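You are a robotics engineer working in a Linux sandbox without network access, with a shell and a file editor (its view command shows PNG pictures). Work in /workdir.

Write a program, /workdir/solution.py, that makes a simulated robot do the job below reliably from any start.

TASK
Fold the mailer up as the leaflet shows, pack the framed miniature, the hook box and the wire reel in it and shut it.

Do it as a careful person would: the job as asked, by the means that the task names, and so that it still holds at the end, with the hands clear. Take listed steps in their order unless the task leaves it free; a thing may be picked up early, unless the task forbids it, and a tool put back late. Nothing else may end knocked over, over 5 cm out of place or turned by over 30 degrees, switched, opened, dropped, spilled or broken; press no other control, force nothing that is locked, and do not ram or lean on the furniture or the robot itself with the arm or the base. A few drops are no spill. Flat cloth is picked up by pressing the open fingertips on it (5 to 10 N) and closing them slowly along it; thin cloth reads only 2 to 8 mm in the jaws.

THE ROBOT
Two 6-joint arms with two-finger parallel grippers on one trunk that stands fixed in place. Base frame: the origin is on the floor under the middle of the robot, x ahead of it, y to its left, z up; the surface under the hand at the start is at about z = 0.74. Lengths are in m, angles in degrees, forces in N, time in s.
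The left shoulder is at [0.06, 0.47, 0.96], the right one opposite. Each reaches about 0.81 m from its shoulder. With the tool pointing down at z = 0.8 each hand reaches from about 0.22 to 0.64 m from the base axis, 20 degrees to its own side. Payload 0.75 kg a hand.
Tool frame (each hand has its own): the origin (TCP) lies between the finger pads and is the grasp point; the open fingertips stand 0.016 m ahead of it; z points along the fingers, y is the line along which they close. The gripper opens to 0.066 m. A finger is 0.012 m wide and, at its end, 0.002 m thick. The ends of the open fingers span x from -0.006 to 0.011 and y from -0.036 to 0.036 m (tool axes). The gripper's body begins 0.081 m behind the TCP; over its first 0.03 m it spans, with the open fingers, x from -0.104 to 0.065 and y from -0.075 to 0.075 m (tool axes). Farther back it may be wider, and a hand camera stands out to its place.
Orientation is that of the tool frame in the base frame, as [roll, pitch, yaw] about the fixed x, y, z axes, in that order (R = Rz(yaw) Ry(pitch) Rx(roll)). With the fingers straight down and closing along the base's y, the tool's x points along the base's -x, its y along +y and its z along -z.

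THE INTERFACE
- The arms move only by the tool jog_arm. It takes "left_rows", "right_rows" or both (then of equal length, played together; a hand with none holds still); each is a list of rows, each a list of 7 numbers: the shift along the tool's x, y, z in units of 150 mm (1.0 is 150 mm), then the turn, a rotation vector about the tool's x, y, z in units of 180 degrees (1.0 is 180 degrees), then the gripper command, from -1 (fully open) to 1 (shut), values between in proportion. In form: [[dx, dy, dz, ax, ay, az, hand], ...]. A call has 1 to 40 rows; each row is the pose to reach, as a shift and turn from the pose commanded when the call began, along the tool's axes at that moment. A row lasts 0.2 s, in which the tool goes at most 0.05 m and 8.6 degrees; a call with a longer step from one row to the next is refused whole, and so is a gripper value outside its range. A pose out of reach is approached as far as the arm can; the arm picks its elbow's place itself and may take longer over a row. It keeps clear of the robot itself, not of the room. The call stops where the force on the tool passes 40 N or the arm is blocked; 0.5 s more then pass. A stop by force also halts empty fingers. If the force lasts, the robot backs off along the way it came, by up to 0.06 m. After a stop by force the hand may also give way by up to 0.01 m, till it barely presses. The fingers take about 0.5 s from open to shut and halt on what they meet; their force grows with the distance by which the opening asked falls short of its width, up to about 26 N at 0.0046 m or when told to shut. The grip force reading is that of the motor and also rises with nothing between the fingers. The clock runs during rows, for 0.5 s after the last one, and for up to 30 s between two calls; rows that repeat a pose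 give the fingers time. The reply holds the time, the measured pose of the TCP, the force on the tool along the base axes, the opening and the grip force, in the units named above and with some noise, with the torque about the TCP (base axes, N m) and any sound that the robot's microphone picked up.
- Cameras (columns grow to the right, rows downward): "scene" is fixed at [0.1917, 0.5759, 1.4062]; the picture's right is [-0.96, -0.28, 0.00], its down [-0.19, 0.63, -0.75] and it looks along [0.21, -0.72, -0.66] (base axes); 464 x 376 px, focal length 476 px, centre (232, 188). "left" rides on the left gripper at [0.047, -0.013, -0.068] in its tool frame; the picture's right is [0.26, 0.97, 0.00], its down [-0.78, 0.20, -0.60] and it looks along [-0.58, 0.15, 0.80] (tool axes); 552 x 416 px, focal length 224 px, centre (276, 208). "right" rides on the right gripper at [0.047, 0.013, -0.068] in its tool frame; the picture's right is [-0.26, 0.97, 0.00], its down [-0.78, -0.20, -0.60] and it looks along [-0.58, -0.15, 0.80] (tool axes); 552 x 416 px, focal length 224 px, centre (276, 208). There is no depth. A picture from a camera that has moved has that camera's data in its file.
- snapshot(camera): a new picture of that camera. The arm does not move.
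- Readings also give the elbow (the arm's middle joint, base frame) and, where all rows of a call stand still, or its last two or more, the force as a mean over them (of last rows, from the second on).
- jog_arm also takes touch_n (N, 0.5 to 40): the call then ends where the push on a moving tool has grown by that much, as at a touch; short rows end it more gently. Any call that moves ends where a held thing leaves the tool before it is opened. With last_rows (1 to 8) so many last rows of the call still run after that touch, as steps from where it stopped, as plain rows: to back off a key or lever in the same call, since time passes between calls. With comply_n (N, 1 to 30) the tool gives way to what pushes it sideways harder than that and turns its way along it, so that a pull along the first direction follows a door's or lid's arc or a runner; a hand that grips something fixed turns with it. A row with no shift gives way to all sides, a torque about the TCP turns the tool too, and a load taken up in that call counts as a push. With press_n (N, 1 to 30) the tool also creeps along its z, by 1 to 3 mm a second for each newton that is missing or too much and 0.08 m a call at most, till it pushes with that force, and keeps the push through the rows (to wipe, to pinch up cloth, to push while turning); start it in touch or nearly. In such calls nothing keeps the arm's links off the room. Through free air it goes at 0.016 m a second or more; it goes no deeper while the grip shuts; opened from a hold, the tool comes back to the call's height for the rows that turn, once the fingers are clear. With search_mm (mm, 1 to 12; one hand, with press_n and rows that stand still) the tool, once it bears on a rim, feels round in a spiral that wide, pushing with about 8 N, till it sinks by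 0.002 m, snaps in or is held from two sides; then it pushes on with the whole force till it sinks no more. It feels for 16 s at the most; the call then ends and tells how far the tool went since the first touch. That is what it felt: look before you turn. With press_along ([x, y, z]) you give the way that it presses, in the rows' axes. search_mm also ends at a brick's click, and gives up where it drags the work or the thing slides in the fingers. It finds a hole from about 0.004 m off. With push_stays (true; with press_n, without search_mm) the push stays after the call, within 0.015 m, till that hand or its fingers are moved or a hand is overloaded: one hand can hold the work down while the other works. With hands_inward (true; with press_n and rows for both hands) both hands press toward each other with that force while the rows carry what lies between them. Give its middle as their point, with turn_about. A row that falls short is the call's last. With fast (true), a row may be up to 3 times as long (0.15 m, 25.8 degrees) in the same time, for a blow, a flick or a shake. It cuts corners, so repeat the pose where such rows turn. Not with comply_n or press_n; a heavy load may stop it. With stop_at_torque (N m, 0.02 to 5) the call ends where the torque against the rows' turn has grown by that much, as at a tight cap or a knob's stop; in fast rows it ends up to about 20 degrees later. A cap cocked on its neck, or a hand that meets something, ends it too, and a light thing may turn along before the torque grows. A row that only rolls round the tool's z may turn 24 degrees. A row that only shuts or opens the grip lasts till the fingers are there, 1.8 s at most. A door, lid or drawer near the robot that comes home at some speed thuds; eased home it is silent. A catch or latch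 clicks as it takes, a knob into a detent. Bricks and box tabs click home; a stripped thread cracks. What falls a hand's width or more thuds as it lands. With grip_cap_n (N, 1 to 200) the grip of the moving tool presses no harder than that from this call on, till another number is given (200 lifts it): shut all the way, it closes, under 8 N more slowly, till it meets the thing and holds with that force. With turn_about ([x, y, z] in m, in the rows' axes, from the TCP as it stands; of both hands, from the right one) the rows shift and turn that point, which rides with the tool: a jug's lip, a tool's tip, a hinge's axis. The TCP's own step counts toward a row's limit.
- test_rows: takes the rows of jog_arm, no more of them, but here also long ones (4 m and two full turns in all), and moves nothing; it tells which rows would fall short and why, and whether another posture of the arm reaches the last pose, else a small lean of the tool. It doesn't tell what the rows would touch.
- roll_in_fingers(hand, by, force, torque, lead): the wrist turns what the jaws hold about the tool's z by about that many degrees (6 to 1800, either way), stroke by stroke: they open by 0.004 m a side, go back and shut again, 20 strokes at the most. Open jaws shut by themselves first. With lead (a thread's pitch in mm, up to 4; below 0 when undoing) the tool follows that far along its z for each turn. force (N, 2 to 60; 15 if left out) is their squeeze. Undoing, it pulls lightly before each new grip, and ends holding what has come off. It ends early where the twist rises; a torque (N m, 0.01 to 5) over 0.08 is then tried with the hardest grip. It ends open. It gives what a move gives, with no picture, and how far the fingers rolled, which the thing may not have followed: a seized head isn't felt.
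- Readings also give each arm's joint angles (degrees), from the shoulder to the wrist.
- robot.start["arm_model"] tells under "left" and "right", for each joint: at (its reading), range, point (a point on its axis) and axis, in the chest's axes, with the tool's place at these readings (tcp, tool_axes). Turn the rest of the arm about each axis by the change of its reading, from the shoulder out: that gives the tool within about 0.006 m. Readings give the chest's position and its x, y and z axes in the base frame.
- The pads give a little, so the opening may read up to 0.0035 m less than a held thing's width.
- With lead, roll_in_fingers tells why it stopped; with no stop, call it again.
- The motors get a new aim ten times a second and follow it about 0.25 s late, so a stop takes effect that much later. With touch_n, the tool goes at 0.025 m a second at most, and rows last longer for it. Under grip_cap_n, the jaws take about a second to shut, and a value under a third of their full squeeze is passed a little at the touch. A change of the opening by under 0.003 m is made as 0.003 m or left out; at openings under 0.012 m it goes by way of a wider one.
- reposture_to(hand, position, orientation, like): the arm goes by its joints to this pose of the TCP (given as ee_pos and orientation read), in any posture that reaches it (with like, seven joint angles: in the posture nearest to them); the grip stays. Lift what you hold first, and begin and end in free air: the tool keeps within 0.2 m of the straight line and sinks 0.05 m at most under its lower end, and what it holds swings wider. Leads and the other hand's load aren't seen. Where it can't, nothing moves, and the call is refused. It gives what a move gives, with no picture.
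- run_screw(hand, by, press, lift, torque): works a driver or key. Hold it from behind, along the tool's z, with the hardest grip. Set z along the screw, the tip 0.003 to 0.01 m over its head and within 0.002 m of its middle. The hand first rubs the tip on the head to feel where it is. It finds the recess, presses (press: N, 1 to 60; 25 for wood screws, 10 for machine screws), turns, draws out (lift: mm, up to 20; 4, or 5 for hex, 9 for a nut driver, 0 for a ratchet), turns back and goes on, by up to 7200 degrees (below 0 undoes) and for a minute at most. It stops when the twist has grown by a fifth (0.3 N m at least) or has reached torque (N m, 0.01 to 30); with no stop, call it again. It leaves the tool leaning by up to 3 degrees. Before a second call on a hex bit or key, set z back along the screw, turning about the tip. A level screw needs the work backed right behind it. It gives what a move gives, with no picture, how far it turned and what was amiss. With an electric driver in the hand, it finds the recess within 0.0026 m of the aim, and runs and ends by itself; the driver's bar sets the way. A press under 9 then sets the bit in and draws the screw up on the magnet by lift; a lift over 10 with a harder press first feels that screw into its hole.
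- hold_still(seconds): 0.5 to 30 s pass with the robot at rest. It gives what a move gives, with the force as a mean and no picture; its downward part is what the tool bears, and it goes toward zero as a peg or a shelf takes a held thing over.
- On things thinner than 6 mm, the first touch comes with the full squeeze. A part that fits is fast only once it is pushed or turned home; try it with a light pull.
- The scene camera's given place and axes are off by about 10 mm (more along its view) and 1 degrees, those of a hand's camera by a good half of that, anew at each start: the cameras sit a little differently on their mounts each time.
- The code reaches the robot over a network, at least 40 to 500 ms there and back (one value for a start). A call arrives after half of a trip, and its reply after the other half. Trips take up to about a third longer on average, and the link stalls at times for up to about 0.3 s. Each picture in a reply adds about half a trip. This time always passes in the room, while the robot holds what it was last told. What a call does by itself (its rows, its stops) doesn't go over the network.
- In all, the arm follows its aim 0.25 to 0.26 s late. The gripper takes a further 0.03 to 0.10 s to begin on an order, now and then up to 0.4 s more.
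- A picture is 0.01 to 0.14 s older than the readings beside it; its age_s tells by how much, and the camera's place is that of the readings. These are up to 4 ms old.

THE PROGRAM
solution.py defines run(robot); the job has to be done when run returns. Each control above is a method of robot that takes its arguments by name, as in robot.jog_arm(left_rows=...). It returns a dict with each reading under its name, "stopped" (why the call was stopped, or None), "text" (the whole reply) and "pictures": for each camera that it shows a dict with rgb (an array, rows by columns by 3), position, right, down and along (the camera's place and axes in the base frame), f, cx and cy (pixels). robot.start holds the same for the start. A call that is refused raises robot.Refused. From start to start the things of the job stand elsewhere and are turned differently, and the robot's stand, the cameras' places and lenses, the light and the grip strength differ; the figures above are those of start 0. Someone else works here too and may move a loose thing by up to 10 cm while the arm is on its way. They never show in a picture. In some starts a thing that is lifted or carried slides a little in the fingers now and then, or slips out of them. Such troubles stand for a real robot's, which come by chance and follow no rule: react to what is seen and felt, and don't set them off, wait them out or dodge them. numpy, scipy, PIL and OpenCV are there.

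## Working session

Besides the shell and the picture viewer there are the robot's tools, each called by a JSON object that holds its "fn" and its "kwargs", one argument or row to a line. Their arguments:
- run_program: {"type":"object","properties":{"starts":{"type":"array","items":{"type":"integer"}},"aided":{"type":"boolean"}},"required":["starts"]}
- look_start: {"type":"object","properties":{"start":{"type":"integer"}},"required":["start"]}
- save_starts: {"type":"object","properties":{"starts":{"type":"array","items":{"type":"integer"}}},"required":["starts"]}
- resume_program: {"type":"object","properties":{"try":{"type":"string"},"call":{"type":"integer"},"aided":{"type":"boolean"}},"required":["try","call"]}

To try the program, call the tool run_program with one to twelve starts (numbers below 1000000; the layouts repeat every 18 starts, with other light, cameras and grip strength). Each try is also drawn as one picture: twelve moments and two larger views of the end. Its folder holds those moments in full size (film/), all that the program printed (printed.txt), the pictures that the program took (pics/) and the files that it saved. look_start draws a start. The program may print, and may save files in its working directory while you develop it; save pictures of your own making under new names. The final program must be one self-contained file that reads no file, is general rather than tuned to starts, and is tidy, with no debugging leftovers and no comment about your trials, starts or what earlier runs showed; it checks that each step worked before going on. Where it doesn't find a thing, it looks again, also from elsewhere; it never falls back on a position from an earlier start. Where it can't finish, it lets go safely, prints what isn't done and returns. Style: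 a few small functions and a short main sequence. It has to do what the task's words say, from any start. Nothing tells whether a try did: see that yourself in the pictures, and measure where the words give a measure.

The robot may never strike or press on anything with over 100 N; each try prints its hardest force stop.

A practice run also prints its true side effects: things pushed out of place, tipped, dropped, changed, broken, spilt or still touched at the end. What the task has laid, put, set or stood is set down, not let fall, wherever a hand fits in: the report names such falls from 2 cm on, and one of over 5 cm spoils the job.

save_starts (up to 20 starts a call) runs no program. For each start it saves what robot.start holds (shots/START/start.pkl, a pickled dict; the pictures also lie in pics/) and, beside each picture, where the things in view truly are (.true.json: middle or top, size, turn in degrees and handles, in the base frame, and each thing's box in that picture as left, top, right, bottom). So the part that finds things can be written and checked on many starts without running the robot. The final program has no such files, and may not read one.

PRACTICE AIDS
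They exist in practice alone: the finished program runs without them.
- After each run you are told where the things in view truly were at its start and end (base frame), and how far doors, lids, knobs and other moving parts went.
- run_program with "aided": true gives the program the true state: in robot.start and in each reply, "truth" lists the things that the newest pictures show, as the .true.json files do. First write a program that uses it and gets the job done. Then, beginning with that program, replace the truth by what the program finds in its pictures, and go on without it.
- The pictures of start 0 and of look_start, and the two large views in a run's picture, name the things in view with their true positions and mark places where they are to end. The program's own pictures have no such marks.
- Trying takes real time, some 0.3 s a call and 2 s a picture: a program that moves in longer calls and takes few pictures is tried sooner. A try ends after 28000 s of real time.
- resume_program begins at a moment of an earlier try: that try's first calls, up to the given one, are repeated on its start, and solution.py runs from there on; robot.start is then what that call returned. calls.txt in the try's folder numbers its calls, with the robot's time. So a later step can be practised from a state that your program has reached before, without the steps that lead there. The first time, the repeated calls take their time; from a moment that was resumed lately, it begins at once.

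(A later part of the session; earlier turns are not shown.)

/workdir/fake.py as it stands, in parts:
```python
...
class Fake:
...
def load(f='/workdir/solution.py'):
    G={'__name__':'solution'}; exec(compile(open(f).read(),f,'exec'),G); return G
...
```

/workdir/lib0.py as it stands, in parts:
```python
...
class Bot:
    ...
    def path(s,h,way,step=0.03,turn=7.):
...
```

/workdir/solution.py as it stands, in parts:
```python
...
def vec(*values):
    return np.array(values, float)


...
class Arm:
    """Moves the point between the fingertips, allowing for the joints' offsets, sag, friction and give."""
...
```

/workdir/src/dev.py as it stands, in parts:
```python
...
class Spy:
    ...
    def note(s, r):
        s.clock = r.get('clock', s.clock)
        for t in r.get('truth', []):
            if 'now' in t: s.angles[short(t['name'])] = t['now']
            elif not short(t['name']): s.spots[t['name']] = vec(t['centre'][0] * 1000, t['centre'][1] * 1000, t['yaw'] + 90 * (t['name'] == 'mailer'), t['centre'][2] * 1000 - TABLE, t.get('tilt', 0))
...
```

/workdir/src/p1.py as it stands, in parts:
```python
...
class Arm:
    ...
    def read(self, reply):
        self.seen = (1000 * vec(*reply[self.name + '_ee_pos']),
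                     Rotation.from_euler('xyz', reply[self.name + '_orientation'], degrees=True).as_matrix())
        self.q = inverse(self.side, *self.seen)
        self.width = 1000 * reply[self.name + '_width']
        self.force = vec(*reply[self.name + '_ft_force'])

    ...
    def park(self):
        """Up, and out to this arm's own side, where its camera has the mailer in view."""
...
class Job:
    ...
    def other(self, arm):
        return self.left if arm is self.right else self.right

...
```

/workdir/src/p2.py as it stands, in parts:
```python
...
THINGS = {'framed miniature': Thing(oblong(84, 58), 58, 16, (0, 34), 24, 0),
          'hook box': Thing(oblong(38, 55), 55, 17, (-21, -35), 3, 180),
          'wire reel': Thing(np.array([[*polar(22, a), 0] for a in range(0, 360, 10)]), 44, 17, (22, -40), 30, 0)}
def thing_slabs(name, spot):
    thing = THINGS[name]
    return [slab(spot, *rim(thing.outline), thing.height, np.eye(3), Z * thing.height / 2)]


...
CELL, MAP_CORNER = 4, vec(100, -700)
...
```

```bash
cd /workdir; cat src/p3.py
```

```text
# ---------------------------------------------------------------- holding

def finger(p, R, gap, sign, force=(0, 0, 0)):
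    """The waypoint that puts one fingertip (the one toward sign * tool y) at p."""
    return p - sign * gap / 2 * R[:, 1], R, gap, force


def press(arm, p, R, force, gap=0):
    """Come from above and press on something with the fingertips."""
    arm.travel(vec(p[0], p[1], 125), R, gap)
    arm.go((p + 12 * Z,))
    arm.go((p,), (p, R, gap, -force * Z), step=5)
    if abs(arm.lag()[2]) > 7:
        raise Trouble('the fingertips do not rest where they should')


def hold_base(arm, x=-2, y=25):
    p = vec(x, y * arm.side, CARD)
    press(arm, p, arm.hand(24, arm.lean_to_reach(p, 24, 6)), 17)


def pinch(arm, p, R, thickness, force=0):
    """Come along the fingers and take an upright piece of card between the pads; p is the grasp point."""
    p = p + 8 * R[:, 2]
    arm.travel(p - 70 * R[:, 2], R, thickness + 34)
    arm.go((p,), step=12)
    arm.jaws(thickness + 7)
    arm.jaws(0)
    if not thickness - 2.2 < arm.width < thickness + 3:
        raise Trouble('no card between the fingers')
    if force:
        arm.go((p, R, 0, -force * Z))


def let_go(arm):
    arm.draw_back(70, max(arm.gap, 34) if arm.width > 1 else None)
    arm.park()


# ---------------------------------------------------------------- folding

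def lift_flap(arm, hinge, radius, top, creep=0):
    """Raise a flap that lies flat by pushing on its edge with the outer finger; it keeps part of the bend."""
    s, out = arm.side, arm.side * Y
    lean = arm.lean_to_reach(hinge + out * (0.8 * radius - 33), 15)
    R, low = arm.hand(15, lean), 5 * np.sin(np.radians(lean))

    def at(r, angle, force=0, down=0, R=R):
        y, z = polar(r, angle)
        return finger(hinge + y * out + (z + low) * Z, R, OPEN, s, -force * unit(y * out + z * Z) - down * Z)

    arm.travel(at(radius + 6, 0)[0] + 100 * Z, R, OPEN)
    arm.go((at(radius + 6, 0)[0] + 8 * Z,))
    arm.go(at(radius + 6, 0), at(radius + 5, 0, 0, 4), at(radius, 0, 7, 4), step=3)
    arm.go(*[at(radius - creep * a / top, a, 7) for a in np.linspace(0, top, 6)[1:]], step=4)
    arm.job.wait(3)
    arm.go(*[at(radius + 8, a) for a in (top, 0.6 * top, 0.3 * top)], at(radius + 8, 1.5, R=arm.hand(30, lean)), step=6)
    return lean


def over_bend(arm, arc, start, top):
    """Follow an arc of waypoints to the top angle, let the crease set, and ease off."""
    arm.go(*[arc(a) for a in np.linspace(start, top, 11)], step=8)
    arm.job.wait(6)
    arm.go(*[arc(a) for a in np.linspace(top, 75, 6)[1:]], step=10)


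def fold_back_ear(arm):
    s = arm.side
    hinge = vec(80, s * EAR_Y, 0)
    lean = lift_flap(arm, hinge, 48, 40)
    end_lean = arm.lean_to_reach(hinge + vec(0, -50 * s, 20), 20)

    def arc(a):
        y, z = polar(36, a) + polar(CARD / 2, a - 90)
        R = arm.hand(np.interp(a, [45, 100], [32, 20]), np.interp(a, [15, 100], [lean, end_lean]))
        return finger(hinge + vec(0, s * y, z + CARD / 2), R, np.interp(a, [70, 110], [OPEN, 30]), s)

    arm.go(finger(hinge + vec(0, 40 * s, 1 + lean / 12), arm.hand(32, lean), OPEN, s), step=4)
    over_bend(arm, arc, 15, 158)
    arm.park()


def ear_grasp(arm, back, lean, swing=0):
    """The grasp on a back ear when the back wall stands at that angle and the base is swung up about its front edge."""
    turn = rot(Y, -swing)
    x, z = polar(45, back + 38)
    R = turn @ arm.hand(0, lean)
    return vec(-BASE_X, 0, CARD / 2) + turn @ vec(2 * BASE_X + x, arm.side * EAR_Y, z), R


def steer_back_wall(arm, lean, *stages):
    """With an ear in the fingers, go through (back wall angle, swing) pairs; lean is the hand's with the wall flat."""
    ways = []
    for a, b in zip(stages, stages[1:]):
        for back, swing in np.linspace(a, b, 7)[1:]:
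            p, R = ear_grasp(arm, back, lean + back, swing)
            ways.append((p + 8 * R[:, 2], R))
    arm.go(*ways, step=7)


def better_spot(job, angles):
    """The spot nearest to WORK_SPOT to which the blank, so bent, can slide without touching anything."""
    room = room_map(job.table)
    points = np.concatenate(mailer_slabs((0, 0, 0), angles), 1)[0, ::3] - TABLE * Z
    points = np.vstack([points, [(0, y, 0) for y in (-255, 255)]])

    def score(spot):
        path = map(placed, np.linspace(job.spot, spot, 7)[1:])
        tight = sum(max(0, 12 - room_at(room, points @ axes.T + origin).min()) for axes, origin in path)
        return -np.linalg.norm((spot - WORK_SPOT) * (3, 1, 4)) - 5 * tight

    return max((climb(score, start, vec(3, 3, 1), (8, 4, 2, 1)) for start in (job.spot, vec(*WORK_SPOT))), key=lambda r: r[0])[1]


def slide_to(arm, spot):
    """Slide the mailer, which this hand holds, to another spot on the table."""
    job, (p, R) = arm.job, arm.pose(arm.goal)
    path = map(placed, np.linspace(job.spot, spot, 7)[1:])
    arm.go(*[(*arm.in_frame(axes @ p + origin, axes @ R), None, arm.push) for axes, origin in path], step=10)
    job.spot = vec(*spot)


def drag_blank(arm):
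    """Press the flat blank with both open fingertips and draw it nearer."""
    p = vec(0, 0, CARD)
    press(arm, p, arm.hand(0, arm.lean_to_reach(p, 0)), 7, OPEN)
    slide_to(arm, better_spot(arm.job, {}))
    arm.park()


def crease_walls(arm):
    """Start the back wall, move the blank within reach of both arms, and start the front wall by swinging the rest."""
    job, other, back = arm.job, arm.job.other(arm), arm.job.angles['back']
    lean = -15 - back
    pinch(arm, *ear_grasp(arm, back, -15), CARD)
    steer_back_wall(arm, lean, (back, 0), (48, 0))
    job.wait(2)
    steer_back_wall(arm, lean, (48, 0), (32, 0))
    job.angles['back'] = 32
    slide_to(arm, better_spot(job, job.angles))
    other.park()
    expected, job.expected = job.expected, {}
    look(other)
    job.expected = expected
    press(other, vec(-95, 40 * other.side, CARD), other.hand(15, 0, 180), 17)
    steer_back_wall(arm, lean, (30, 0), (8, 30), (4, 62))
    job.wait(5)
    steer_back_wall(arm, lean, (4, 62), (10, 31))
    other.draw_back(110)
    other.park()
    steer_back_wall(arm, lean, (10, 31), (30, 0), (62, 0))
    job.wait(5)
    steer_back_wall(arm, lean, (62, 0), (37, 0))
    let_go(arm)


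def fold_front_wall(arm):
    def arc(a):
        x, z = polar(50, a) + polar(CARD / 2, a - 90)
        R = arm.hand(np.interp(a, [60, 120], [0, 20]), np.interp(a, [60, 110], [14, 0]), 90 * arm.side)
        return finger(vec(-BASE_X - x, 50 * arm.side, z + CARD / 2), R, np.interp(a, [60, 100], [OPEN, 30]), -arm.side)

    start = arm.job.angles['front'] - 14
    p, R = arc(start)[:2]
    arm.travel(p + vec(-10, 0, 90), R, OPEN)
    arm.go((p + vec(-10, 0, 3),))
    over_bend(arm, arc, start, 170)
    arm.park()


def start_side_flap(arm):
    lift_flap(arm, vec(-2, 169 * arm.side, 0), 65, 62, creep=2)
    arm.park()


def hold_front_wall(arm):
    """Hold the wall just short of upright, so that its ears swing in clear of the base."""
    def grasp(angle):
        x, z = polar(48, angle)
        return vec(-BASE_X - x, 55 * arm.side, z + CARD / 2), rot(Y, angle - 90) @ arm.hand(18, 0, 90 * arm.side)

    pinch(arm, *grasp(arm.job.angles['front']), CARD)
    p, R = grasp(85)
    arm.go((p + 8 * R[:, 2], R), (p + 8 * R[:, 2], R, 0, -10 * Z), step=6)


def fold_front_ear(arm):
    s = arm.side
    R = arm.hand(8, arm.lean_to_reach(vec(-35, 70 * s, 36), 8, 2))

    def arc(a):
        y, x = polar(34, a) + polar(12, a - 90)
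        return vec(x - 58, s * (EAR_Y + y), 36), R, 0

    arm.travel(arc(-20)[0] + 85 * Z, R, 0)
    arm.go(arc(-20))
    over_bend(arm, arc, 0, 158)
    arm.park()


def raise_back_wall(arm):
    """The hand keeps its hold, for the wall would spring back."""
    back = arm.job.angles['back']
    pinch(arm, *ear_grasp(arm, back, -14), CARD)
    steer_back_wall(arm, -14 - back, (back, 0), (90, 0))
    arm.job.angles['back'] = 89


def raise_side_wall(arm):
    s = arm.side
    lean = arm.lean_to_reach(vec(-2, 200 * s, 20), 30)

    def at(y, z, tilt, least=0):
        return finger(vec(-2, s * y, z), arm.hand(tilt, max(least, lean)), OPEN, s)

    arm.travel(*at(245, 100, 30)[:3])
    arm.go(at(243, 3, 30))
    path = [at(222, 8, 30), at(208, 27, 28), at(188, 46, 25), at(150, 68, 16, 8), at(115, 84, 8, 21), at(82, 82, 4, 24)]
    arm.go(*path, step=8)
    arm.job.wait(4)
    arm.go(path[4], path[3], at(175, 95, 5, 20), at(180, 140, 0, 20), step=10)


def crease_wall_top(arm):
    """Press the inner wall down right beside the wall top, or only the inner wall's own crease would bend."""
    R = arm.hand(5, 18, 90 * arm.side)

    def at(y, z, inward=0, down=0):
        return vec(-2, arm.side * y, z), R, 0, vec(0, -arm.side * inward, -down)

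    arm.travel(*at(185, 130)[:3])
    arm.go(at(175, 55))
    arm.go(at(106, 77), at(103, 73), at(102, 68, 4, 6), at(100, 66.5, 8, 10), at(99, 66.5, 10, 14), at(99, 66.5, 10, 19), step=4)
    arm.job.wait(5)
    arm.go(at(100, 72), at(135, 80), at(175, 75), at(185, 130), step=12)


def roll_wall(arm):
    """Roll the inner wall over between the jaws, pinch the double wall and stroke down till the tabs click home."""
    s, job, R = arm.side, arm.job, arm.hand(0, 24)

    def outer(y, z, gap, tilt, lean=24):
        return finger(vec(-2, s * y, z), arm.hand(tilt, lean), gap, s)

    def middle(y, z, down=0):
        return vec(-2, s * y, z), R, None, -down * Z

    lean = arm.lean_to_reach(vec(-2, 170 * s, 60), 20, 12)
    arm.travel(*outer(240, 110, OPEN, 20, lean)[:3])
    arm.go(outer(235, 46, OPEN, 20, lean))
    arm.go(outer(177, 54, OPEN, 20, max(lean, 16)), outer(137, 50, OPEN, 20, 23), outer(120, 50, 56, 20), outer(104, 51, 46, 20),
           outer(104, 43, 40, 14), outer(104, 32, 36, 6), outer(105, 20, 34, 0), step=6)
    for gap, y, z in ((25, 91, 21), (17, 95, 24), (8, 98.5, 28)):
        arm.go(middle(y, z), step=4)
        arm.jaws(gap)
    job.heard = ''
    for down in (14, 20, 24):
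        arm.go(middle(WALL_Y, 28), middle(WALL_Y, 20, down), step=2)
        job.wait(1)
        if 'click' in job.heard:
            break
        arm.go(middle(WALL_Y, arm.pose()[0][2]))
        arm.jaws(13)
        arm.go(middle(WALL_Y - 0.5, 28), step=4)
        arm.jaws(8)
    z = arm.pose()[0][2]
    arm.go(middle(WALL_Y, z, 8))
    arm.jaws(0)
    arm.go(middle(WALL_Y, z, 10))
    return 'click' in job.heard


def hold_side_wall(arm):
    pinch(arm, vec(-22, arm.side * WALL_Y, 48), arm.hand(0, 24), 9.5, 10)


def press_wall_top(arm):
    p = vec(0, arm.side * (WALL_Y + 0.5), WALL_HEIGHT)
    R = arm.hand(40, arm.lean_to_reach(p, 40, 10, 90 * arm.side), 90 * arm.side)
    arm.travel(p - 60 * R[:, 2], R, 0)
    arm.go((p + 10 * Z,))
    arm.go((p,), (p, R, 0, -13 * Z), step=4)


# ---------------------------------------------------------------- the lid

def crease_tuck(arm):
    """Pinch the upright tuck flap at its corner and turn it about its crease."""
    hinge = LID_HINGE + LID_LENGTH * Z
    R = arm.hand(50, 0, 90 * arm.side)
    p = vec(0, 68 * arm.side, 36)
    pinch(arm, hinge + p, R, CARD)

    def arc(a):
        return hinge + rot(Y, -a) @ (p + 8 * R[:, 2]), rot(Y, -a) @ R

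    arm.go(*[arc(a) for a in np.linspace(0, 100, 11)[1:]], step=8)
    arm.job.wait(4)
    arm.go(*[arc(a) for a in np.linspace(100, 60, 5)[1:]], step=8)
    let_go(arm)


def fold_wing(arm):
    s = arm.side

    def arc(a):
        y, x = polar(36, a) + polar(np.interp(a, [0, 60], [8, 3]), a - 90)
        R = arm.hand(50, np.interp(a, [0, 60, 160], [-12, 0, 30]))
        return vec(BASE_X - x, s * (LID_Y + y), 100), R, 0

    p, R = arc(-22)[:2]
    arm.travel(p + vec(0, 70 * s, 70), R, 0)
    arm.go((p + vec(0, 45 * s, 0),), arc(-22))
    over_bend(arm, arc, 0, 158)
    arm.draw_back(70)
    arm.park()


def shut_lid(arm):
    """Cradle the lid's front edge between the fingers, squeeze the tuck flap in behind the front wall, and press."""
    s = arm.side

    def on_lid(lid, back=25):
        return LID_HINGE + rot(Y, -lid) @ vec(CARD / 2, 20 * s, LID_LENGTH - back)

    def push(lid, lean, gap=OPEN, down=0):
        return finger(on_lid(lid), arm.hand(12, lean, 90 * s), gap, s, -down * Z)

    def cradle(lid, tuck):
        front = LID_HINGE + rot(Y, -lid) @ (vec(0, 20 * s, LID_LENGTH) + rot(Y, -tuck) @ vec(CARD / 2, 0, 33))
        across = on_lid(lid) - front
        return push(lid, np.degrees(np.arctan2(across[2], across[0])), np.linalg.norm(across))

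    p, R = push(-8, -8)[:2]
    arm.travel(p + vec(0, 0, 110), R, OPEN)
    arm.go((p,))
    arm.go(*[push(a, -8) for a in np.linspace(0, 40, 6)], step=6)
    arm.go(cradle(42, 62), cradle(45, 80), cradle(48, 96), cradle(52, 112), cradle(58, 114), cradle(66, 112), step=5)
    arm.go(push(68, 35, 55), push(74, 10), push(80, -10), push(90, -14), push(93, -14, down=4), step=5)
    arm.job.wait(10)
    arm.go(push(85, -14), push(70, -14), step=4)
    arm.park()
```

```bash
cd /workdir; cat src/p4.py
```

```text
# ---------------------------------------------------------------- packing

HAND_CORNERS = np.array([[65, 0, -82], [-107, 0, -112], [0, 76, -85], [0, -76, -85]])


def carry_path(arm, name, turn):
    """Poses from the grasp on a thing, turned so from its place in the box, round the lid to the side of the box."""
    thing, start = THINGS[name], arm.in_frame(placed(arm.job.things[name])[1])[0]
    R, ahead = arm.hand(0, thing.lean, thing.spin), vec(6 * np.tan(np.radians(thing.lean)), 0, 0)
    stops = np.array([(*start[:2], 4, turn), (*start[:2], 42, turn), (start[0], arm.side * max(abs(start[1]), 255), 42, turn),
                      (-20, arm.side * 255, 42, 0), (-20, arm.side * 200, 92, 0), (*thing.place, 92, 0), (*thing.place, 30, 0),
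                      (*thing.place, CARD + 3.5, 0)])
    steps = [stops[0]] + [step for a, b in zip(stops, stops[1:])
                          for step in np.linspace(a, b, 2 + int(abs(b - a)[3] / 10))[1:]]
    return [(step[:3] + rot(Z, step[3]) @ ahead, rot(Z, step[3]) @ R) for step in steps]


def ease(arm, path, room):
    """The least margin of the joints, and of the hand from the leaflet, the mailer and the robot's stand."""
    axes, origin = placed(arm.job.spot)
    corners = np.vstack([p + HAND_CORNERS @ R.T for p, R in path[:-4]])
    in_base = corners @ axes.T + origin
    margins = [room_at(room, in_base), np.max(abs(corners) - (60, 148, 230), 1), np.max(in_base[:, ::2] - (170, 845), 1)]
    return min(np.min(margins) / 3, *(joint_room(arm.joints(p, R)) for p, R in path))


def plan_carry(arm, name):
    """The easiest path, or None where the thing lies out of reach."""
    job, round_thing = arm.job, len(THINGS[name].outline) > 4
    room = room_map(cv2.morphologyEx(job.table, cv2.MORPH_CLOSE, np.ones((25, 25))))
    turns = (job.things[name][2] - job.spot[2]) % 180 + np.arange(-360, 181, 20 if round_thing else 180)
    paths = {turn: carry_path(arm, name, turn) for turn in turns}
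    margins = {turn: ease(arm, path, room) for turn, path in paths.items()}
    turn = max(turns, key=lambda turn: min(margins[turn], 10) - abs(turn) / 100)
    return paths[turn] if margins[turn] > 2 else None


def search_thing(job, name):
    """Look over both sides of the table and into the box, beginning where the thing was last seen."""
    first = job.left if job.things.pop(name, Y)[1] > 0 else job.right
    for arm in first, job.other(first):
        arm.park()
        for view in chain([snap(arm)], overview(arm), peek_in_box(arm)):
            spot = spot_thing(view, name)
            if spot is not None:
                job.things[name] = spot
                break
        arm.park()
        if name in job.things:
            return
    raise Trouble(f'the {name} is not in sight')


def peek_in_box(arm):
    arm.park()
    for y in (60, -20):
        arm.travel(vec(-25, y * arm.side, 140), arm.hand(0, 20), OPEN)
        yield snap(arm)


def hover(arm, name, p, R):
    """Go above the thing and look at it once more; tells whether it still lies as it did."""
    job, (now, _) = arm.job, arm.pose(arm.goal)
    if np.linalg.norm(now - p) > 130:
        arm.travel(vec(p[0], arm.side * max(abs(p[1]), 255), 150), R, OPEN)
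    arm.travel(p + 75 * Z, R, OPEN)
    spot = spot_thing(snap(arm), name)
    if spot is None:
        search_thing(job, name)
        return False
    moved, job.things[name] = np.linalg.norm((spot - job.things[name])[:2]), spot
    return moved < 15


def drag_thing(arm, name):
    """Press on the thing and draw it toward the place beside the box."""
    def top():
        return arm.in_frame(placed(arm.job.things[name])[1])[0] + THINGS[name].height * Z

    p = top()
    away = p - arm.in_frame(vec(60, 470 * arm.side, 0))[0]
    turn = rot(Z, np.degrees(np.arctan2(away[1], away[0])))
    R = next((turn @ arm.hand(0, k) for k in range(10, 45, 5) if arm.joints(p, turn @ arm.hand(0, k))[1] < np.radians(60)),
             turn @ arm.hand(0, 45))
    if hover(arm, name, p, R):
        p = top()
        arm.go((p + 12 * Z, R, 16))
        arm.go((p,), (p, R, None, -5 * Z), step=5)
        to = p + 75 * unit((vec(60, 330 * arm.side, 0) - p) * (1, 1, 0))
        arm.go((to, R, None, -5 * Z), (to,), (to + 70 * Z, R, OPEN), step=10)
        arm.job.things[name][:2] += (placed(arm.job.spot)[0] @ (to - p))[:2]


def holds(arm, name):
    return abs(arm.width + 1 - THINGS[name].width) < 5


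def carry(arm, name, path):
    """Take the thing along the path into the box; if that fails with it in the hand, put it back."""
    arm.go((path[0][0] + 22 * Z, path[0][1]))
    arm.go(path[0], step=6)
    if arm.lag()[2] > 6:
        raise Trouble(f'the fingers came down on the {name}')
    arm.jaws(THINGS[name].width + 3)
    arm.jaws(0)
    done = 1
    try:
        for end, step in ((2, 10), (-4, 20), (-2, 20), (-1, 12), (len(path), 5)):
            if not holds(arm, name):
                raise Trouble(f'the {name} is not in the fingers')
            arm.go(*path[done:end], step=step)
            done = end % (len(path) + 1) - (end < 0)
        if not holds(arm, name) or arm.lag()[2] > 9:
            raise Trouble(f'the {name} did not go down into the box')
    except Trouble:
        if holds(arm, name):
            arm.go(*path[:done][::-1], step=15)
            arm.jaws(OPEN)
        raise
    arm.jaws(min(OPEN, THINGS[name].width + 7))
    arm.go((path[-1][0] + 100 * Z,), step=12)


def pack(job, name):
    for _ in range(8):
        if name not in job.things:
            search_thing(job, name)
        if in_box(job, job.things[name]):
            return
        arm = job.left if job.left.in_frame(placed(job.things[name])[1])[0][1] > 0 else job.right
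        path = plan_carry(arm, name)
        if path is None:
            drag_thing(arm, name)
        elif hover(arm, name, *path[0]):
            carry(arm, name, plan_carry(arm, name) or path)
            job.things[name] = job.spot
            return arm.park()
    raise Trouble(f'the {name} cannot be picked up')


# ---------------------------------------------------------------- the steps

def survey(job):
    """Calibrate both arms on the flat blank, and find the things and the free table."""
    start_views = [View(arm, job.robot.start['pictures'][arm.name]) for arm in job.arms]
    job.spot = max((search_mailer(view, job.spot, {}) for view in start_views), key=lambda r: r[0])[1]
    views, tips, fits = list(overview(job.right)), {}, []
    for arm in job.arms:
        own = []
        for p, R in calibration_poses(arm):
            arm.travel(p, R, OPEN)
            own.append(snap(arm))
        tips[arm] = find_fingertips(own)
        spot = search_mailer(own[len(own) // 3], job.spot, {})[1]
        values, support = calibrate(own, {arm: tips[arm]}, np.r_[spot, 0 * ARM_SPREAD], (30, 30, 20, 12, 8, 5, 3))
        if support < 90 * len(own):
            raise Trouble('the flat blank is not seen well enough')
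        job.spot = values[:3]
        fits.append(values)
        views += own + (list(overview(arm)) if arm is job.left else [])
    job.spot = calibrate(views, tips, np.r_[(fits[0][:3] + fits[1][:3]) / 2, fits[0][3:], fits[1][3:]], (8, 5, 3, 3))[0][:3]
    job.table = map_table(views, job.spot)
    for name in THINGS:
        spots = [spot for spot in (spot_thing(view, name) for view in views) if spot is not None]
        if spots:
            job.things[name] = min(spots, key=lambda spot: np.linalg.norm((spots - spot)[:, :2], axis=1).sum())
    for arm in job.arms[::-1]:
        arm.park()


def bend(arm, action, least, expected):
    """Do the action, unless it is done, and see that the first of the expected panels is then bent by at least that angle."""
    job = arm.job
    expected = {name if name in PANELS else f'{arm.name} {name}': angle for name, angle in expected.items()}
    name = next(iter(expected))
    if job.angles[name] < least:
        look(arm)
        job.expected = expected
        action(arm)
        look(arm)
    if job.angles[name] < least:
        raise Trouble(f'the {name} panel is not bent far enough')


@contextmanager
def held(arm, hold):
    """This hand holds the mailer while the other one works."""
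    look(arm)
    hold(arm)
    yield arm.job.other(arm)
    let_go(arm)


def bring_within_reach(job):
    if any(arm.lean_to_reach(vec(80, 105 * arm.side, 0), 15) > 22 for arm in job.arms):
        arm = min(job.arms, key=lambda arm: arm.joints(CARD * Z, arm.hand())[1])
        look(arm)
        drag_blank(arm)
        job.other(arm).park()


def fold_back_ears(job):
    for holder in job.right, job.left:
        with held(holder, hold_base) as arm:
            bend(arm, fold_back_ear, 75, {'back ear': 92})


def start_walls(job):
    bend(job.right, crease_walls, 16, {'front': 30, 'back': 28})


def raise_front_wall(job):
    with held(job.left, lambda arm: hold_base(arm, 35, 40)) as arm:
        bend(arm, fold_front_wall, 84, {'front': 96})
        bend(arm, start_side_flap, 12, {'inner wall': 24, 'wall top': 3})
    with held(job.right, lambda arm: hold_base(arm, 10, 40)) as arm:
        bend(arm, start_side_flap, 12, {'inner wall': 24, 'wall top': 3})


def fold_front_ears(job):
    for holder in job.arms:
        with held(holder, hold_front_wall) as arm:
            job.angles['front'] = 85
            bend(arm, fold_front_ear, 75, {'front ear': 92})
        job.expected = {'front': 90}


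def roll_side_wall(arm):
    """The hand ends pinching the double wall; tells whether the tabs clicked."""
    bend(arm, raise_side_wall, 30, {'outer wall': 44, 'wall top': 6, 'inner wall': 38})
    bend(arm, crease_wall_top, 32, {'wall top': 48, 'outer wall': 50, 'inner wall': 38})
    arm.job.expected = {f'{arm.name} {name}': angle for name, angle in ROLLED.items()}
    return roll_wall(arm)


ROLLED = {'outer wall': 90, 'wall top': 80, 'inner wall': 99}


def is_rolled(arm):
    return arm.job.angles[arm.name + ' outer wall'] > 78


def roll_side_walls(job):
    left, right = job.arms
    clicked = dict.fromkeys(job.arms, False)
    if is_rolled(left):
        look(left)
        hold_side_wall(left)
    else:
        with held(right, raise_back_wall):
            clicked[left] = roll_side_wall(left)
    if not is_rolled(right):
        job.angles |= job.expected
        clicked[right] = roll_side_wall(right)
    for arm in job.arms:
        let_go(arm)
    for arm in job.arms[::-1]:
        job.expected |= {f'{arm.name} {name}': angle for name, angle in ROLLED.items()}
        look(arm)
        if not is_rolled(arm):
            raise Trouble(f'the {arm.name} side wall did not lock')
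        if not clicked[arm]:
            press_wall_top(arm)
            let_go(arm)


def pack_things(job):
    for name in THINGS:
        pack(job, name)


def fold_lid_flaps(job):
    with held(job.left, hold_side_wall) as arm:
        bend(arm, crease_tuck, 40, {'tuck': 58, 'lid': 2})
        bend(arm, fold_wing, 84, {'wing': 94, 'lid': 5})
    with held(job.right, hold_side_wall) as arm:
        bend(arm, fold_wing, 84, {'wing': 94, 'lid': 5})


def close_lid(job):
    with held(job.left, press_wall_top) as arm:
        bend(arm, shut_lid, 82, {'lid': 90, 'tuck': 90})


STEPS = {'look the table over': survey,
         'bring the blank within reach': bring_within_reach,
         'fold the back ears': fold_back_ears,
         'start the front and back walls': start_walls,
         'raise the front wall': raise_front_wall,
         'fold the front ears': fold_front_ears,
         'roll the side walls over': roll_side_walls,
         'pack the things': pack_things,
         'fold the lid wings and the tuck flap': fold_lid_flaps,
         'shut the lid': close_lid}


def hands_off(job):
    for arm in job.arms:
        for move in let_go, Arm.park:
            try:
                move(arm)
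                break
            except Trouble as trouble:
                print(trouble)


def attempt(job, step):
    """Try a step up to three times; tells whether it worked."""
    for _ in range(3):
        try:
            step(job)
            return True
        except Trouble as trouble:
            print(trouble)
            hands_off(job)
    return False


def run(robot):
    job, to_do = Job(robot), list(STEPS)
    while to_do and attempt(job, STEPS[to_do[0]]):
        to_do.pop(0)
    print('Not done: ' + ', '.join(to_do) if to_do else 'The mailer is folded, packed and shut.')
```

```bash
cd /workdir; cat src/dev.py; cat fake.py; cat off.py; cat clr.py
```

```text
# ================================================================ development harness
import pickle, sys, time, traceback, base64
np.set_printoptions(precision=1, suppress=True, linewidth=200)
def short(n):
    if not n.startswith('mailer '): return None
    n = n[7:].replace('lid wing', 'wing')
    return {'front wall': 'front', 'back wall': 'back', 'tuck flap': 'tuck'}.get(n, n)
def tiny(n): return n if ' ' not in n else n[0].upper() + {'outer wall': 'o', 'wall top': 't', 'inner wall': 'i', 'front ear': 'fe', 'back ear': 'be', 'wing': 'w'}[n.split(' ', 1)[1]]
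def ints(v): return ','.join(str(int(round(x))) for x in v)
class Spy:
    def __init__(s, robot):
        s.r, s.start, s.Refused = robot, robot.start, robot.Refused
        s.n, s.job, s.angles, s.told, s.spots, s.toldspots, s.shots, s.clock = 0, None, {}, {}, {}, {}, [], robot.start['clock']
        s.log = open('log.txt', 'w', buffering=1); s.note(robot.start)
    def note(s, r):
        s.clock = r.get('clock', s.clock)
        for t in r.get('truth', []):
            if 'now' in t: s.angles[short(t['name'])] = t['now']
            elif not short(t['name']): s.spots[t['name']] = vec(t['centre'][0] * 1000, t['centre'][1] * 1000, t['yaw'] + 90 * (t['name'] == 'mailer'), t['centre'][2] * 1000 - TABLE, t.get('tilt', 0))
    def changes(s):
        o = []
        for n, a in s.angles.items():
            if abs(a - s.told.get(n, 0)) > 1.5: o.append(f'{tiny(n)}={a:.0f}'); s.told[n] = a
        for n, p in s.spots.items():
            if abs(p - s.toldspots.get(n, 0 * p)).max() > 1.5:
                s.toldspots[n] = p
                if s.job: axes, origin = placed(s.job.spot); p = np.r_[(axes.T @ (vec(p[0], p[1], 0) - origin))[:2], p[2] - s.job.spot[2], p[3:]]
                o.append(f'{n[0].upper()}[{ints(p)}]')
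        return ' '.join(o)
    def __getattr__(s, name):
        def call(**kw):
            f, who = sys._getframe(1), []
            while f:
                if f.f_code.co_name not in ('call', 'play', 'run', '<genexpr>', '<listcomp>', '<lambda>', 'stage') and f.f_globals is globals(): who.append(f.f_code.co_name)
                f = f.f_back
            who = '/'.join(who[:3][::-1])
            try: r = getattr(s.r, name)(**kw)
            except s.Refused as e:
                s.n += 1; s.log.write(f'{s.n} {who} REFUSED {e}\n'); raise
            s.n += 1; s.note(r); o = ''
            if name == 'snapshot':
                c = kw['camera']
                s.shots.append(dict(n=s.n, cam=c, who=who, pic={k: v for k, v in r['pictures'][c].items() if k != 'rgb'}, angles=dict(s.angles), spots=dict(s.spots), seen=[t['name'] for t in r.get('truth', [])],
                                    belief=(s.job.spot.copy(), dict(s.job.angles), dict(s.job.things)), expected=dict(s.job.expected)))
                pickle.dump(s.shots, open('shots.pkl', 'wb'))
            elif s.job:
                for a in s.job.arms:
                    if a.name + '_rows' in kw or (name == 'hold_still' and kw['seconds'] > 0.6 and a.gap < 60):
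                        a.read(r); o += f' {a.name[0].upper()}[{ints(a.pose()[0])}] e[{ints(a.lag())}] F[{ints(placed(s.job.spot)[0].T @ a.force)}] w{a.width:.0f}'
                        if joint_room(a.q) < 2: o += f' Q[{ints(np.degrees(a.q))}]'
                o += ''.join(' !' + l[:150] for l in r['text'].split('\n') if l.strip() and not l.startswith(('stops so far', 'clock', 'left_', 'right_', 'chest', 'left joints', 'right joints')))
            c = s.changes()
            if not (name == 'hold_still' and not o and not c): s.log.write(f'{s.n} t{s.clock:.0f} {who}{o} {c}\n')
            return r
        return call
def say(job, *a):
    t = ' '.join(map(str, a)); job.robot.log.write('# ' + t + '\n')


# ---- truth-checked looks, stage saves
USE_TRUTH, RESUME, LAST = True, None, 99
def believed(job, spot):
    """a true spot in the frame that the calibration settled on"""
    (A, a), (B, b) = placed(job.frames[0]), placed(job.frames[1])
    return vec(*(B @ A.T @ (placed(spot)[1] - a) + b)[:2], spot[2] + job.frames[1][2] - job.frames[0][2])
real_look = look
def look(arm):
    job, spy = arm.job, arm.job.robot
    expected, before = dict(job.expected), dict(job.angles)
    spy.context = dict(expected=expected)
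    if hasattr(spy.r, 'G'):
        job.angles |= job.expected; job.expected = {}; return
    try: real_look(arm)
    except Trouble:
        if not USE_TRUTH: raise
        say(job, 'LOOK FAILED'); job.expected = {}
    if 'mailer' not in spy.spots: return
    true, seen = believed(job, spy.spots['mailer']), [short(n) for n in spy.shots[-1]['seen']]
    e = job.spot - true; bad = {n: (job.angles[n], spy.angles[n]) for n in seen if n in spy.angles and abs(job.angles[n] - spy.angles[n]) > 5}
    wrong = np.linalg.norm(e[:2]) > 3 or abs(e[2]) > 1.5
    say(job, 'look err', e, *[f'{tiny(n)} {a:.0f}/{b:.0f}' for n, (a, b) in bad.items()], 'WRONG' * int(wrong))
    if USE_TRUTH:
        if wrong: job.spot = true
        for n in seen:
            if n in spy.angles and (n in expected or job.angles[n] or abs(spy.angles[n]) > 3): job.angles[n] = spy.angles[n]
        for n in expected:
            if n not in seen: job.angles[n] = expected[n]
def save(job, k):
    spy = job.robot; job.robot = None
    pickle.dump((spy.n, k, pickle.dumps(job.__dict__ | dict(arms=None, left=job.left.__dict__ | dict(job=None), right=job.right.__dict__ | dict(job=None))), spy.angles, spy.spots), open(f'stage{k}.pkl', 'wb')); job.robot = spy
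def run(robot):
    spy = Spy(robot); first = 0
    pickle.dump(robot.start, open('start.pkl', 'wb'))
    if RESUME:
        n, first, state, spy.angles, spy.spots = pickle.loads(RESUME); state = pickle.loads(state); spy.n = n; spy.note(robot.start)
        job = Job.__new__(Job); job.__dict__.update(state); job.robot = spy
        for h in 'left', 'right':
            arm = Arm.__new__(Arm); arm.__dict__.update(state[h]); arm.job = job; setattr(job, h, arm)
        job.arms = job.left, job.right
    else: job = Job(spy)
    spy.job = job
    for k, (name, step) in list(enumerate(STEPS.items()))[first:LAST + 1]:
        if k: save(job, k)
        say(job, '=====', k, name); t = time.process_time()
        for i in range(TRIES):
            try: step(job); break
            except Trouble as e:
                say(job, 'TROUBLE', e); print(k, 'TROUBLE', e); hands_off(job)
        else: break
        if k == 0 and 'mailer' in spy.spots: job.frames = spy.spots['mailer'].copy(), job.spot.copy()
        say(job, 'state', *[f'{tiny(n)}={a:.0f}' for n, a in spy.angles.items() if abs(a) > 1], 'spot', job.spot, f'cpu {time.process_time() - t:.0f}')
    save(job, 99)
TRIES = 2
"""kinematic stand-in for the robot: python3 fake.py START [solution file]"""
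import sys,os,pickle,glob,json,numpy as np,runpy
from scipy.spatial.transform import Rotation as Ro
class Fake:
    class Refused(Exception): pass
    def __init__(s,n,G):
        s.G=G; s.start=pickle.load(open(f'/workdir/shots/{n}/start.pkl','rb')); T={}
        for f in glob.glob(f'/workdir/shots/{n}/pics/*.true.json'):
            for t in json.load(open(f))['things']: T[t['name']]=t
        s.start['truth']=s.truth=list(T.values()); s.clock=0; s.cmd={}; s.w={}; s.mount={}; s.rows=[]
        for h in ('left','right'):
            p,R=np.array(s.start[h+'_ee_pos']),Ro.from_euler('xyz',s.start[h+'_orientation'],degrees=True).as_matrix(); s.cmd[h]=p,R; s.w[h]=.066
            c=s.start['pictures'][h]; s.mount[h]=R.T@(c['position']-p),R.T@np.c_[c['right'],c['down'],c['along']]
    def at(s,h):
        G=s.G; sd=1 if h=='left' else -1; p,R=s.cmd[h]; q=G['inverse'](sd,p*1000,R); t=G['loads'](q)
        p,R=G['forward'](sd,q+np.radians(np.array([0,.2,-.25,0,-.05,0])+t*[0,.129,.245,.7,.45,0])); return p/1000,R
    def reply(s):
        r=dict(clock=s.clock,stopped=None,text='',truth=s.truth,pictures={})
        for h in s.cmd:
            p,R=s.at(h); r.update({h+'_ee_pos':p,h+'_orientation':Ro.from_matrix(R).as_euler('xyz',degrees=True),h+'_width':max(s.w[h],.002),h+'_ft_force':[0,0,0]})
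        return r
    def jog_arm(s,**k):
        for h in s.cmd:
            rows=k.get(h+'_rows')
            if not rows: continue
            assert 1<=len(rows)<=40; p0,R0=p,R=s.cmd[h]
            for r in rows:
                assert abs(r[6])<=1,r
                p1,R1=p0+R0@np.array(r[:3])*.15,R0@Ro.from_rotvec(np.array(r[3:6])*np.pi).as_matrix()
                if np.linalg.norm(p1-p)>.05 or Ro.from_matrix(R.T@R1).magnitude()>np.radians(8.6): raise s.Refused(f'long row {np.linalg.norm(p1-p):.3f} {np.degrees(Ro.from_matrix(R.T@R1).magnitude()):.1f}')
                p,R=p1,R1
            s.cmd[h]=p,R; s.w[h]=.033*(1-r[6]); s.clock+=.2*len(rows)+.8
        return s.reply()
    def reposture_to(s,hand,position,orientation): s.cmd[hand]=np.array(position),Ro.from_euler('xyz',orientation,degrees=True).as_matrix(); return s.reply()
    def hold_still(s,seconds): assert .5<=seconds<=30; s.clock+=seconds+.3; return s.reply()
    def snapshot(s,camera):
        p,R=s.at(camera); A=R@s.mount[camera][1]; s.clock+=.5
        return dict(text='',stopped=None,truth=s.truth,pictures={camera:dict(s.start['pictures'][camera],position=p+R@s.mount[camera][0],right=A[:,0],down=A[:,1],along=A[:,2])})
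def load(f='/workdir/solution.py'):
    G={'__name__':'solution'}; exec(compile(open(f).read(),f,'exec'),G); return G
if __name__=='__main__':
    G=load(); os.makedirs('/tmp/fk',exist_ok=True); os.chdir('/tmp/fk'); r=Fake(int(sys.argv[1]),G); G['run'](r); print('clock',r.clock)
"""offline helpers"""
import glob,json,pickle,sys,time
for f in ('p1','p2','p3','p4'): exec(compile(open(f'/workdir/src/{f}.py').read(),f,'exec'))
np.set_printoptions(precision=1,suppress=True,linewidth=170)
class Still:
    Refused=KeyError
    def __init__(s,start): s.start=start
    def reposture_to(s,**k): raise KeyError
def shot(n):
    st=pickle.load(open(f'/workdir/shots/{n}/start.pkl','rb')); T={}
    for f in glob.glob(f'/workdir/shots/{n}/pics/*.true.json'):
        for t in json.load(open(f))['things']: T[t['name']]=t
    return Job(Still(st)),T
def tspot(t,add=0): return vec(t['centre'][0]*1000,t['centre'][1]*1000,t['yaw']+add)
def overlay(view,slabs,pairs=None,sc=1):
    im=cv2.resize(view.rgb.astype('u1')[...,::-1],None,fx=sc,fy=sc,interpolation=cv2.INTER_CUBIC)
    for p,_,h in slabs:
        for u in view.project(p[view.depth(p)>15]): cv2.circle(im,tuple(np.int32((u+.5)*sc).tolist()),0 if sc<2 else 1,(255,0,0),-1)
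    if pairs is not None:
        for u in pairs[2]: cv2.circle(im,tuple(np.int32((u+.5)*sc).tolist()),1,(0,0,255),-1)
    return im
def sheet(ims,cols,fn='v/a.png',sc=1):
    ims=[cv2.resize(i,None,fx=sc,fy=sc,interpolation=cv2.INTER_AREA) for i in ims]; ims+=[ims[0]*0]*(-len(ims)%cols)
    cv2.imwrite(fn,np.vstack([np.hstack(ims[i:i+cols]) for i in range(0,len(ims),cols)]))
def label(im,t): cv2.putText(im,str(t),(4,22),0,0.7,(255,0,255),2); return im
def loadrun(d):
    d=glob.glob(f'/workdir/runs/{d}')[0]; job=Job(Still(pickle.load(open(d+'/start.pkl','rb')))); S=pickle.load(open(d+'/shots.pkl','rb'))
    F=sorted(f for f in glob.glob(d+'/pics/*.png') if '/000_' not in f)
    for s,f in zip(S,F):
        assert s['cam'] in f; s['file']=f; s['arm']=job.left if s['cam']=='left' else job.right
    return job,S
def getview(s): return View(s['arm'],dict(s['pic'],rgb=cv2.imread(s['file'])[...,::-1]))
def offcal(job,S):
    tips={}; own=[]; ALL=[]
    for arm in job.arms:
        V=[getview(s) for s in S if s['arm'] is arm and 'overview' not in s['who']][:14]; ALL+=V
        tips[arm]=find_fingertips(V)
        own.append(calibrate(V,{arm:tips[arm]},np.r_[search_mailer(V[5],S[0]['belief'][0],{})[1],0*ARM_SPREAD],(30,30,20,12,8,5,3))[0])
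    x,k=calibrate(ALL,tips,np.r_[(own[0][:3]+own[1][:3])/2,own[0][3:],own[1][3:]],(8,5,3,3)); job.spot=x[:3]
    return ALL
"""offline clearance checks; mailer frame, mm"""
import numpy as np, cv2
for f in ('lib0.py','kin.py','model.py'): exec(open(f).read())
exec(open('lib1.py').read().split('class Exp')[0])
from scipy.spatial import cKDTree
from functools import lru_cache
LAY=[(.347,-.091,-1),(.355,-.106,-20),(.348,-.009,4),(.351,-.139,3),(.361,-.108,20),(.289,-.073,11),(.343,-.057,-28),(.305,-.096,19),(.345,-.097,18),(.323,-.084,3),(.311,-.074,-22),(.376,.04,-10),(.364,.034,-5),(.373,-.07,-22),(.412,-.097,-39),(.335,-.147,3),(.339,-.097,10),(.344,-.122,1)]
def V(*a): return np.array(a,float)
def pol(r,a): return r*np.cos(np.radians(a)),r*np.sin(np.radians(a))
def loft(secs,st=4.):
    P=[]
    for (d0,*a),(d1,*b) in zip(secs,secs[1:]):
        for t in np.linspace(0,1,int(np.ceil((d1-d0)/st))+1):
            x0,x1,y0,y1=np.array(a)*(1-t)+np.array(b)*t; d=d0+(d1-d0)*t
            xs=np.linspace(x0,x1,int(abs(x1-x0)/st)+2); ys=np.linspace(y0,y1,int(abs(y1-y0)/st)+2)
            for i,x in enumerate(xs):
                for j,y in enumerate(ys):
                    if t in (0,1) or i in (0,len(xs)-1) or j in (0,len(ys)-1): P.append((x,y,16-d))
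    return np.array(P)
@lru_cache(None)
def hand(h,w):
    H={}; w=w/2
    for n,s in (('f+',1),('f-',-1)):
        P=loft([(0,-2,8,w,w+2),(30,-15,19,w+1,w+19),(58,-28,29,w+4,w+29),(65,-23,23,w+4,w+29),(85,-23,23,w+6,w+30)],3.)*[1,s,1]
        H['tip'+n[1]]=P[P[:,2]>6]; H[n]=P[P[:,2]<=6]
    c=-13 if h=='left' else 13
    H['rail']=loft([(85,-25,25,-76,76),(109,-25,25,-76,76)]); H['cam']=loft([(82,40,68,c-11,c+11),(105,25,68,c-11,c+11)])
    H['motor']=loft([(109,-43,20,-22,22),(150,-43,20,-24,24),(235,-40,35,-38,38)],6.); H['brk']=loft([(112,-104,-43,-22,22),(152,-104,-43,-22,22)],5.)
    return H
def pts(h,p,R,w,tip=(3,0,16),lay=None):
    o=np.array(p,float)-R@np.array(tip,float); H={n:P@R.T+o for n,P in hand(h,round(w)).items()}
    if lay is not None:
        Rm,tm=rot(Z,lay[2]),V(lay[0],lay[1],TABLE); q=ikr(h,Rm@o/1000+tm,Rm@R)
        el=Rm.T@(SHOULDER[h]+UPPER*(_rz(q[0])@_ry(q[1]+KINK))[:,2]-tm)*1000; wr=o-R[:,2]*199.7
        a=unit(el-wr); u=unit(np.cross(a,Z+.01)); v=np.cross(a,u)
        H['fore']=np.array([wr+(el-wr)*t+33*(np.cos(f)*u+np.sin(f)*v) for t in np.linspace(0,1,30) for f in np.linspace(0,6.28,16)])
    return H
def joints(h,p,R,lay,tip=(3,0,16)):
    Rm,tm=rot(Z,lay[2]),V(lay[0],lay[1],TABLE); o=np.array(p,float)-R@np.array(tip,float)
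    q=np.degrees(ikr(h,Rm@o/1000+tm,Rm@R)); q[1]+=max(0,np.linalg.norm(Rm@o/1000+tm-HAND*(Rm@R)[:,2]-SHOULDER[h])-0.6059)*1000
    return q
def jmargin(q): return min(70-q[1],(q[2]-2)/2 if q[1]<70 else 99,126-q[4],q[4]-5,175-abs(q[5]),175-abs(q[3]))
def pdist(P,name,F):
    R,t=F[name]; L=(P-[0,0,1.5]-t*1000)@R; Q=PANELS[name][3][:,:2]*1000; E=np.roll(Q,-1,0)-Q
    D=L[:,None,:2]-Q; s=np.clip((D*E).sum(2)/(E*E).sum(1),0,1); de=np.linalg.norm(D-s[...,None]*E,axis=2).min(1)
    ins=((E[:,0]*D[...,1]-E[:,1]*D[...,0])>=-8*np.linalg.norm(E,axis=1)*(name[:4]=='wing')*0).all(1)
    return np.hypot(np.where(ins,0,de),np.maximum(abs(L[:,2])-1.5,0))
def clear(H,ang,skip=(),other=None,notip=False):
    F=frames(ang); out=[]
    for n,P in H.items():
        if notip and n[:3]=='tip': continue
        if n[:3]!='tip': out.append((P[:,2].min(),n,'table'))
        for m in PANELS:
            if m in skip or (n[:3],m) in skip: continue
            out.append((pdist(P,m,F).min(),n,m))
        if other is not None:
            for k,Q in other.items(): out.append((cKDTree(Q).query(P[::2],distance_upper_bound=80)[0].min(),n,'other '+k))
    return sorted(out)
def show(o,k=3): return '; '.join(f'{a}-{b} {d:.0f}' for d,a,b in o[:k])
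def draw(Hs,ang,fn='v/a.png',sc=1.1,views=((0,1),(1,2),(0,2))):
    F=frames(ang); T=[]
    for a,b in views:
        im=np.full((480,420,3),255,'u1'); f=lambda P:np.int32(np.c_[210+P[:,a]*sc*(-1 if a==1 else 1),(240 if b==1 else 440)-P[:,b]*sc])
        for H,c in zip(Hs,((200,120,0),(0,0,220),(0,150,0),(150,0,150))):
            for P in H.values(): cv2.polylines(im,[cv2.convexHull(f(P))],True,c,1,cv2.LINE_AA)
        for n,(R,t) in F.items(): cv2.polylines(im,[f((PANELS[n][3]@R.T+t)*1000+[0,0,1.5])],True,(0,0,0),1,cv2.LINE_AA)
        T.append(im)
    cv2.imwrite(fn,np.hstack(T))
def shifted(l,x=0.36):
    d=max(0,x-l[0])/np.cos(np.radians(l[2])); return (l[0]+d*np.cos(np.radians(l[2])),l[1]+d*np.sin(np.radians(l[2])),l[2])
LAY2=[shifted(l) for l in LAY]
def orient(az,el,spin):
    R=aim(dirn(az,el),Y); return R@rot(Z,spin)
def thin(H,k=4): return {n:P[::k] for n,P in H.items()}
def best(h,f,x0,lo,hi,angs,w=0,other=None,lays=None,skip=('base',),n=400,seed=0,tip=(3,0,16)):
    """f(x)->(p,R); maximises the least of clearance and joint margin"""
    rs=np.random.RandomState(seed); lo,hi=V(*lo),V(*hi); lays=lays or LAY2
    def score(x):
        p,R=f(x); H=thin(pts(h,p,R,w,tip)); o=sorted(sum([[c for c in clear(H,a,skip=skip,notip=True,other=other) if not(c[1][0]=='f' and c[2]=='table')] for a in angs],[]))
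        jm=[jmargin(joints(h,p,R,l,tip)) for l in lays]; return min(o[0][0],min(jm)*3+6),o,jm
    x=V(*x0); s=score(x)
    for i in range(n):
        y=np.clip(x+rs.randn(len(x))*(hi-lo)*0.2*(1-i/n)**1.5*(rs.rand(len(x))<.6),lo,hi); t=score(y)
        if t[0]>s[0]: x,s=y,t
    print(x.round().astype(int),round(s[0],1),show(s[1]),'| joints',np.round(s[2]).astype(int).tolist()); return x
```

```bash
cd /workdir; cat > src/stub.py <<'E'

# ---- dry-run stubs
def survey(job):
    T = {t['name']: t for t in job.robot.start['truth']}
    sp = lambda t, add=0: vec(t['centre'][0] * 1000, t['centre'][1] * 1000, t['yaw'] + add)
    job.spot = sp(T['mailer'], 90); job.robot.note(job.robot.start)
    job.true_things = {n: sp(t, 90 * (k == 'hook box')) for k in THINGS for n, t in T.items() if n == k}
    job.things = dict(job.true_things)
    free = np.ones((200, 350), 'u1'); leaf = [t for n, t in T.items() if 'leaflet' in n]
    x0 = (leaf[0]['centre'][0] * 1000 - 40) if leaf else 640
    free[int((x0 - 100) / 4):] = 0
    for n, s in job.things.items():
        cv2.fillConvexPoly(free, np.int32((thing_slabs(n, s)[0][0][:, :2] - MAP_CORNER) / CELL)[:, ::-1], 0)
    job.table = free
    for arm in job.arms: arm.park()
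STEPS['look the table over'] = survey
def spot_thing(view, name): return view.arm.job.true_things[name].copy() if name not in view.arm.job.things else view.arm.job.things[name].copy()
_pinch, _carry = pinch, carry
def pinch(arm, p, R, thickness, force=0):
    arm.job.robot.r.least = (thickness - 1) / 1000; _pinch(arm, p, R, thickness, force)
def carry(arm, name, path):
    arm.job.robot.r.least = (THINGS[name].width - 1) / 1000; _carry(arm, name, path); arm.job.robot.r.least = .002
_play = Arm.play
TRACE = []
def play(arm, rows):
    f, who = sys._getframe(1), []
    while f:
        if f.f_code.co_name not in ('go', 'travel', 'jaws', 'pinch', '_pinch', 'press', 'attempt', 'run', '<module>', '__enter__', '__exit__', 'held', 'bend', '<lambda>'): who.append(f.f_code.co_name)
        f = f.f_back
    for q, gap in rows: TRACE.append((arm.side, q, gap, '/'.join(who[:3][::-1]), arm.job.spot.copy(), dict(arm.job.angles), dict(arm.job.expected), arm.job.other(arm).aim, arm.job.other(arm).gap))
    _play(arm, rows)
Arm.play = play
E
sed -i "s/max(s.w\[h\],.002)/max(s.w[h],s.least)/; s/s.clock=0; s.cmd={}/s.clock=0; s.least=.002; s.cmd={}/" fake.py
cat > dry.py <<'E'
"""dry run over layouts: python3 dry.py 0 1 2"""
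import sys,os,subprocess,numpy as np,pickle
sys.path.insert(0,'/workdir'); import fake
src=''.join(open(f'/workdir/src/{f}.py').read() for f in ('p1','p2','p3','p4','dev','stub'))
open('/tmp/dry_solution.py','w').write(src)
os.makedirs('/tmp/fk',exist_ok=True); os.chdir('/tmp/fk')
for n in map(int,sys.argv[1:]):
    G=fake.load('/tmp/dry_solution.py'); r=fake.Fake(n,G); G['run'](r); W={}; P={}
    for side,q,gap,who,*_ in G['TRACE']:
        m=G['joint_room'](q)
        if m<W.get((who,side),(3,))[0]: W[who,side]=m,np.degrees(q).round().astype(int).tolist()
        p,R=G['forward'](side,q); c=p+np.array([[65,0,-82],[-104,0,-112],[-104,0,-152],[0,76,-85],[0,-76,-85],[0,0,-235],[0,0,16]])@R.T
        m=np.max((c[:,::2]-(165,838)),1).min()
        if m<P.get((who,side),12): P[who,side]=m
    print(n,'clock',round(r.clock),*[f'\n   J {k[0]} {k[1]} {v[0]:.0f} {v[1]}' for k,v in W.items()],*[f'\n   P {k[0]} {k[1]} {v:.0f}' for k,v in P.items()])
    pickle.dump(G['TRACE'],open(f'/tmp/fk/trace{n}.pkl','wb'))
E
python3 dry.py 0 2>&1 | tail -30; grep '^#' /tmp/fk/log.txt | cut -c1-200
```

```text
2 TROUBLE the fingertips do not rest where they should
2 TROUBLE the fingertips do not rest where they should
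0 clock 50
# ===== 0 look the table over
# state spot [347. -91.  -1.] cpu 0
# ===== 1 bring the blank within reach
# state spot [347. -91.  -1.] cpu 0
# ===== 2 fold the back ears
# TROUBLE the fingertips do not rest where they should
# TROUBLE the fingertips do not rest where they should
```

```bash
cd /workdir; echo "GIVE = 0 * GIVE" >> src/stub.py; python3 dry.py 0 2>&1 | tail -30; grep '^#' /tmp/fk/log.txt | cut -c1-200
```

```text
3 TROUBLE the fingertips do not rest where they should
3 TROUBLE the fingertips do not rest where they should
0 clock 206
# ===== 0 look the table over
# state spot [347. -91.  -1.] cpu 0
# ===== 1 bring the blank within reach
# state spot [347. -91.  -1.] cpu 0
# ===== 2 fold the back ears
# state spot [347. -91.  -1.] cpu 0
# ===== 3 start the front and back walls
# TROUBLE the fingertips do not rest where they should
# TROUBLE the fingertips do not rest where they should
```

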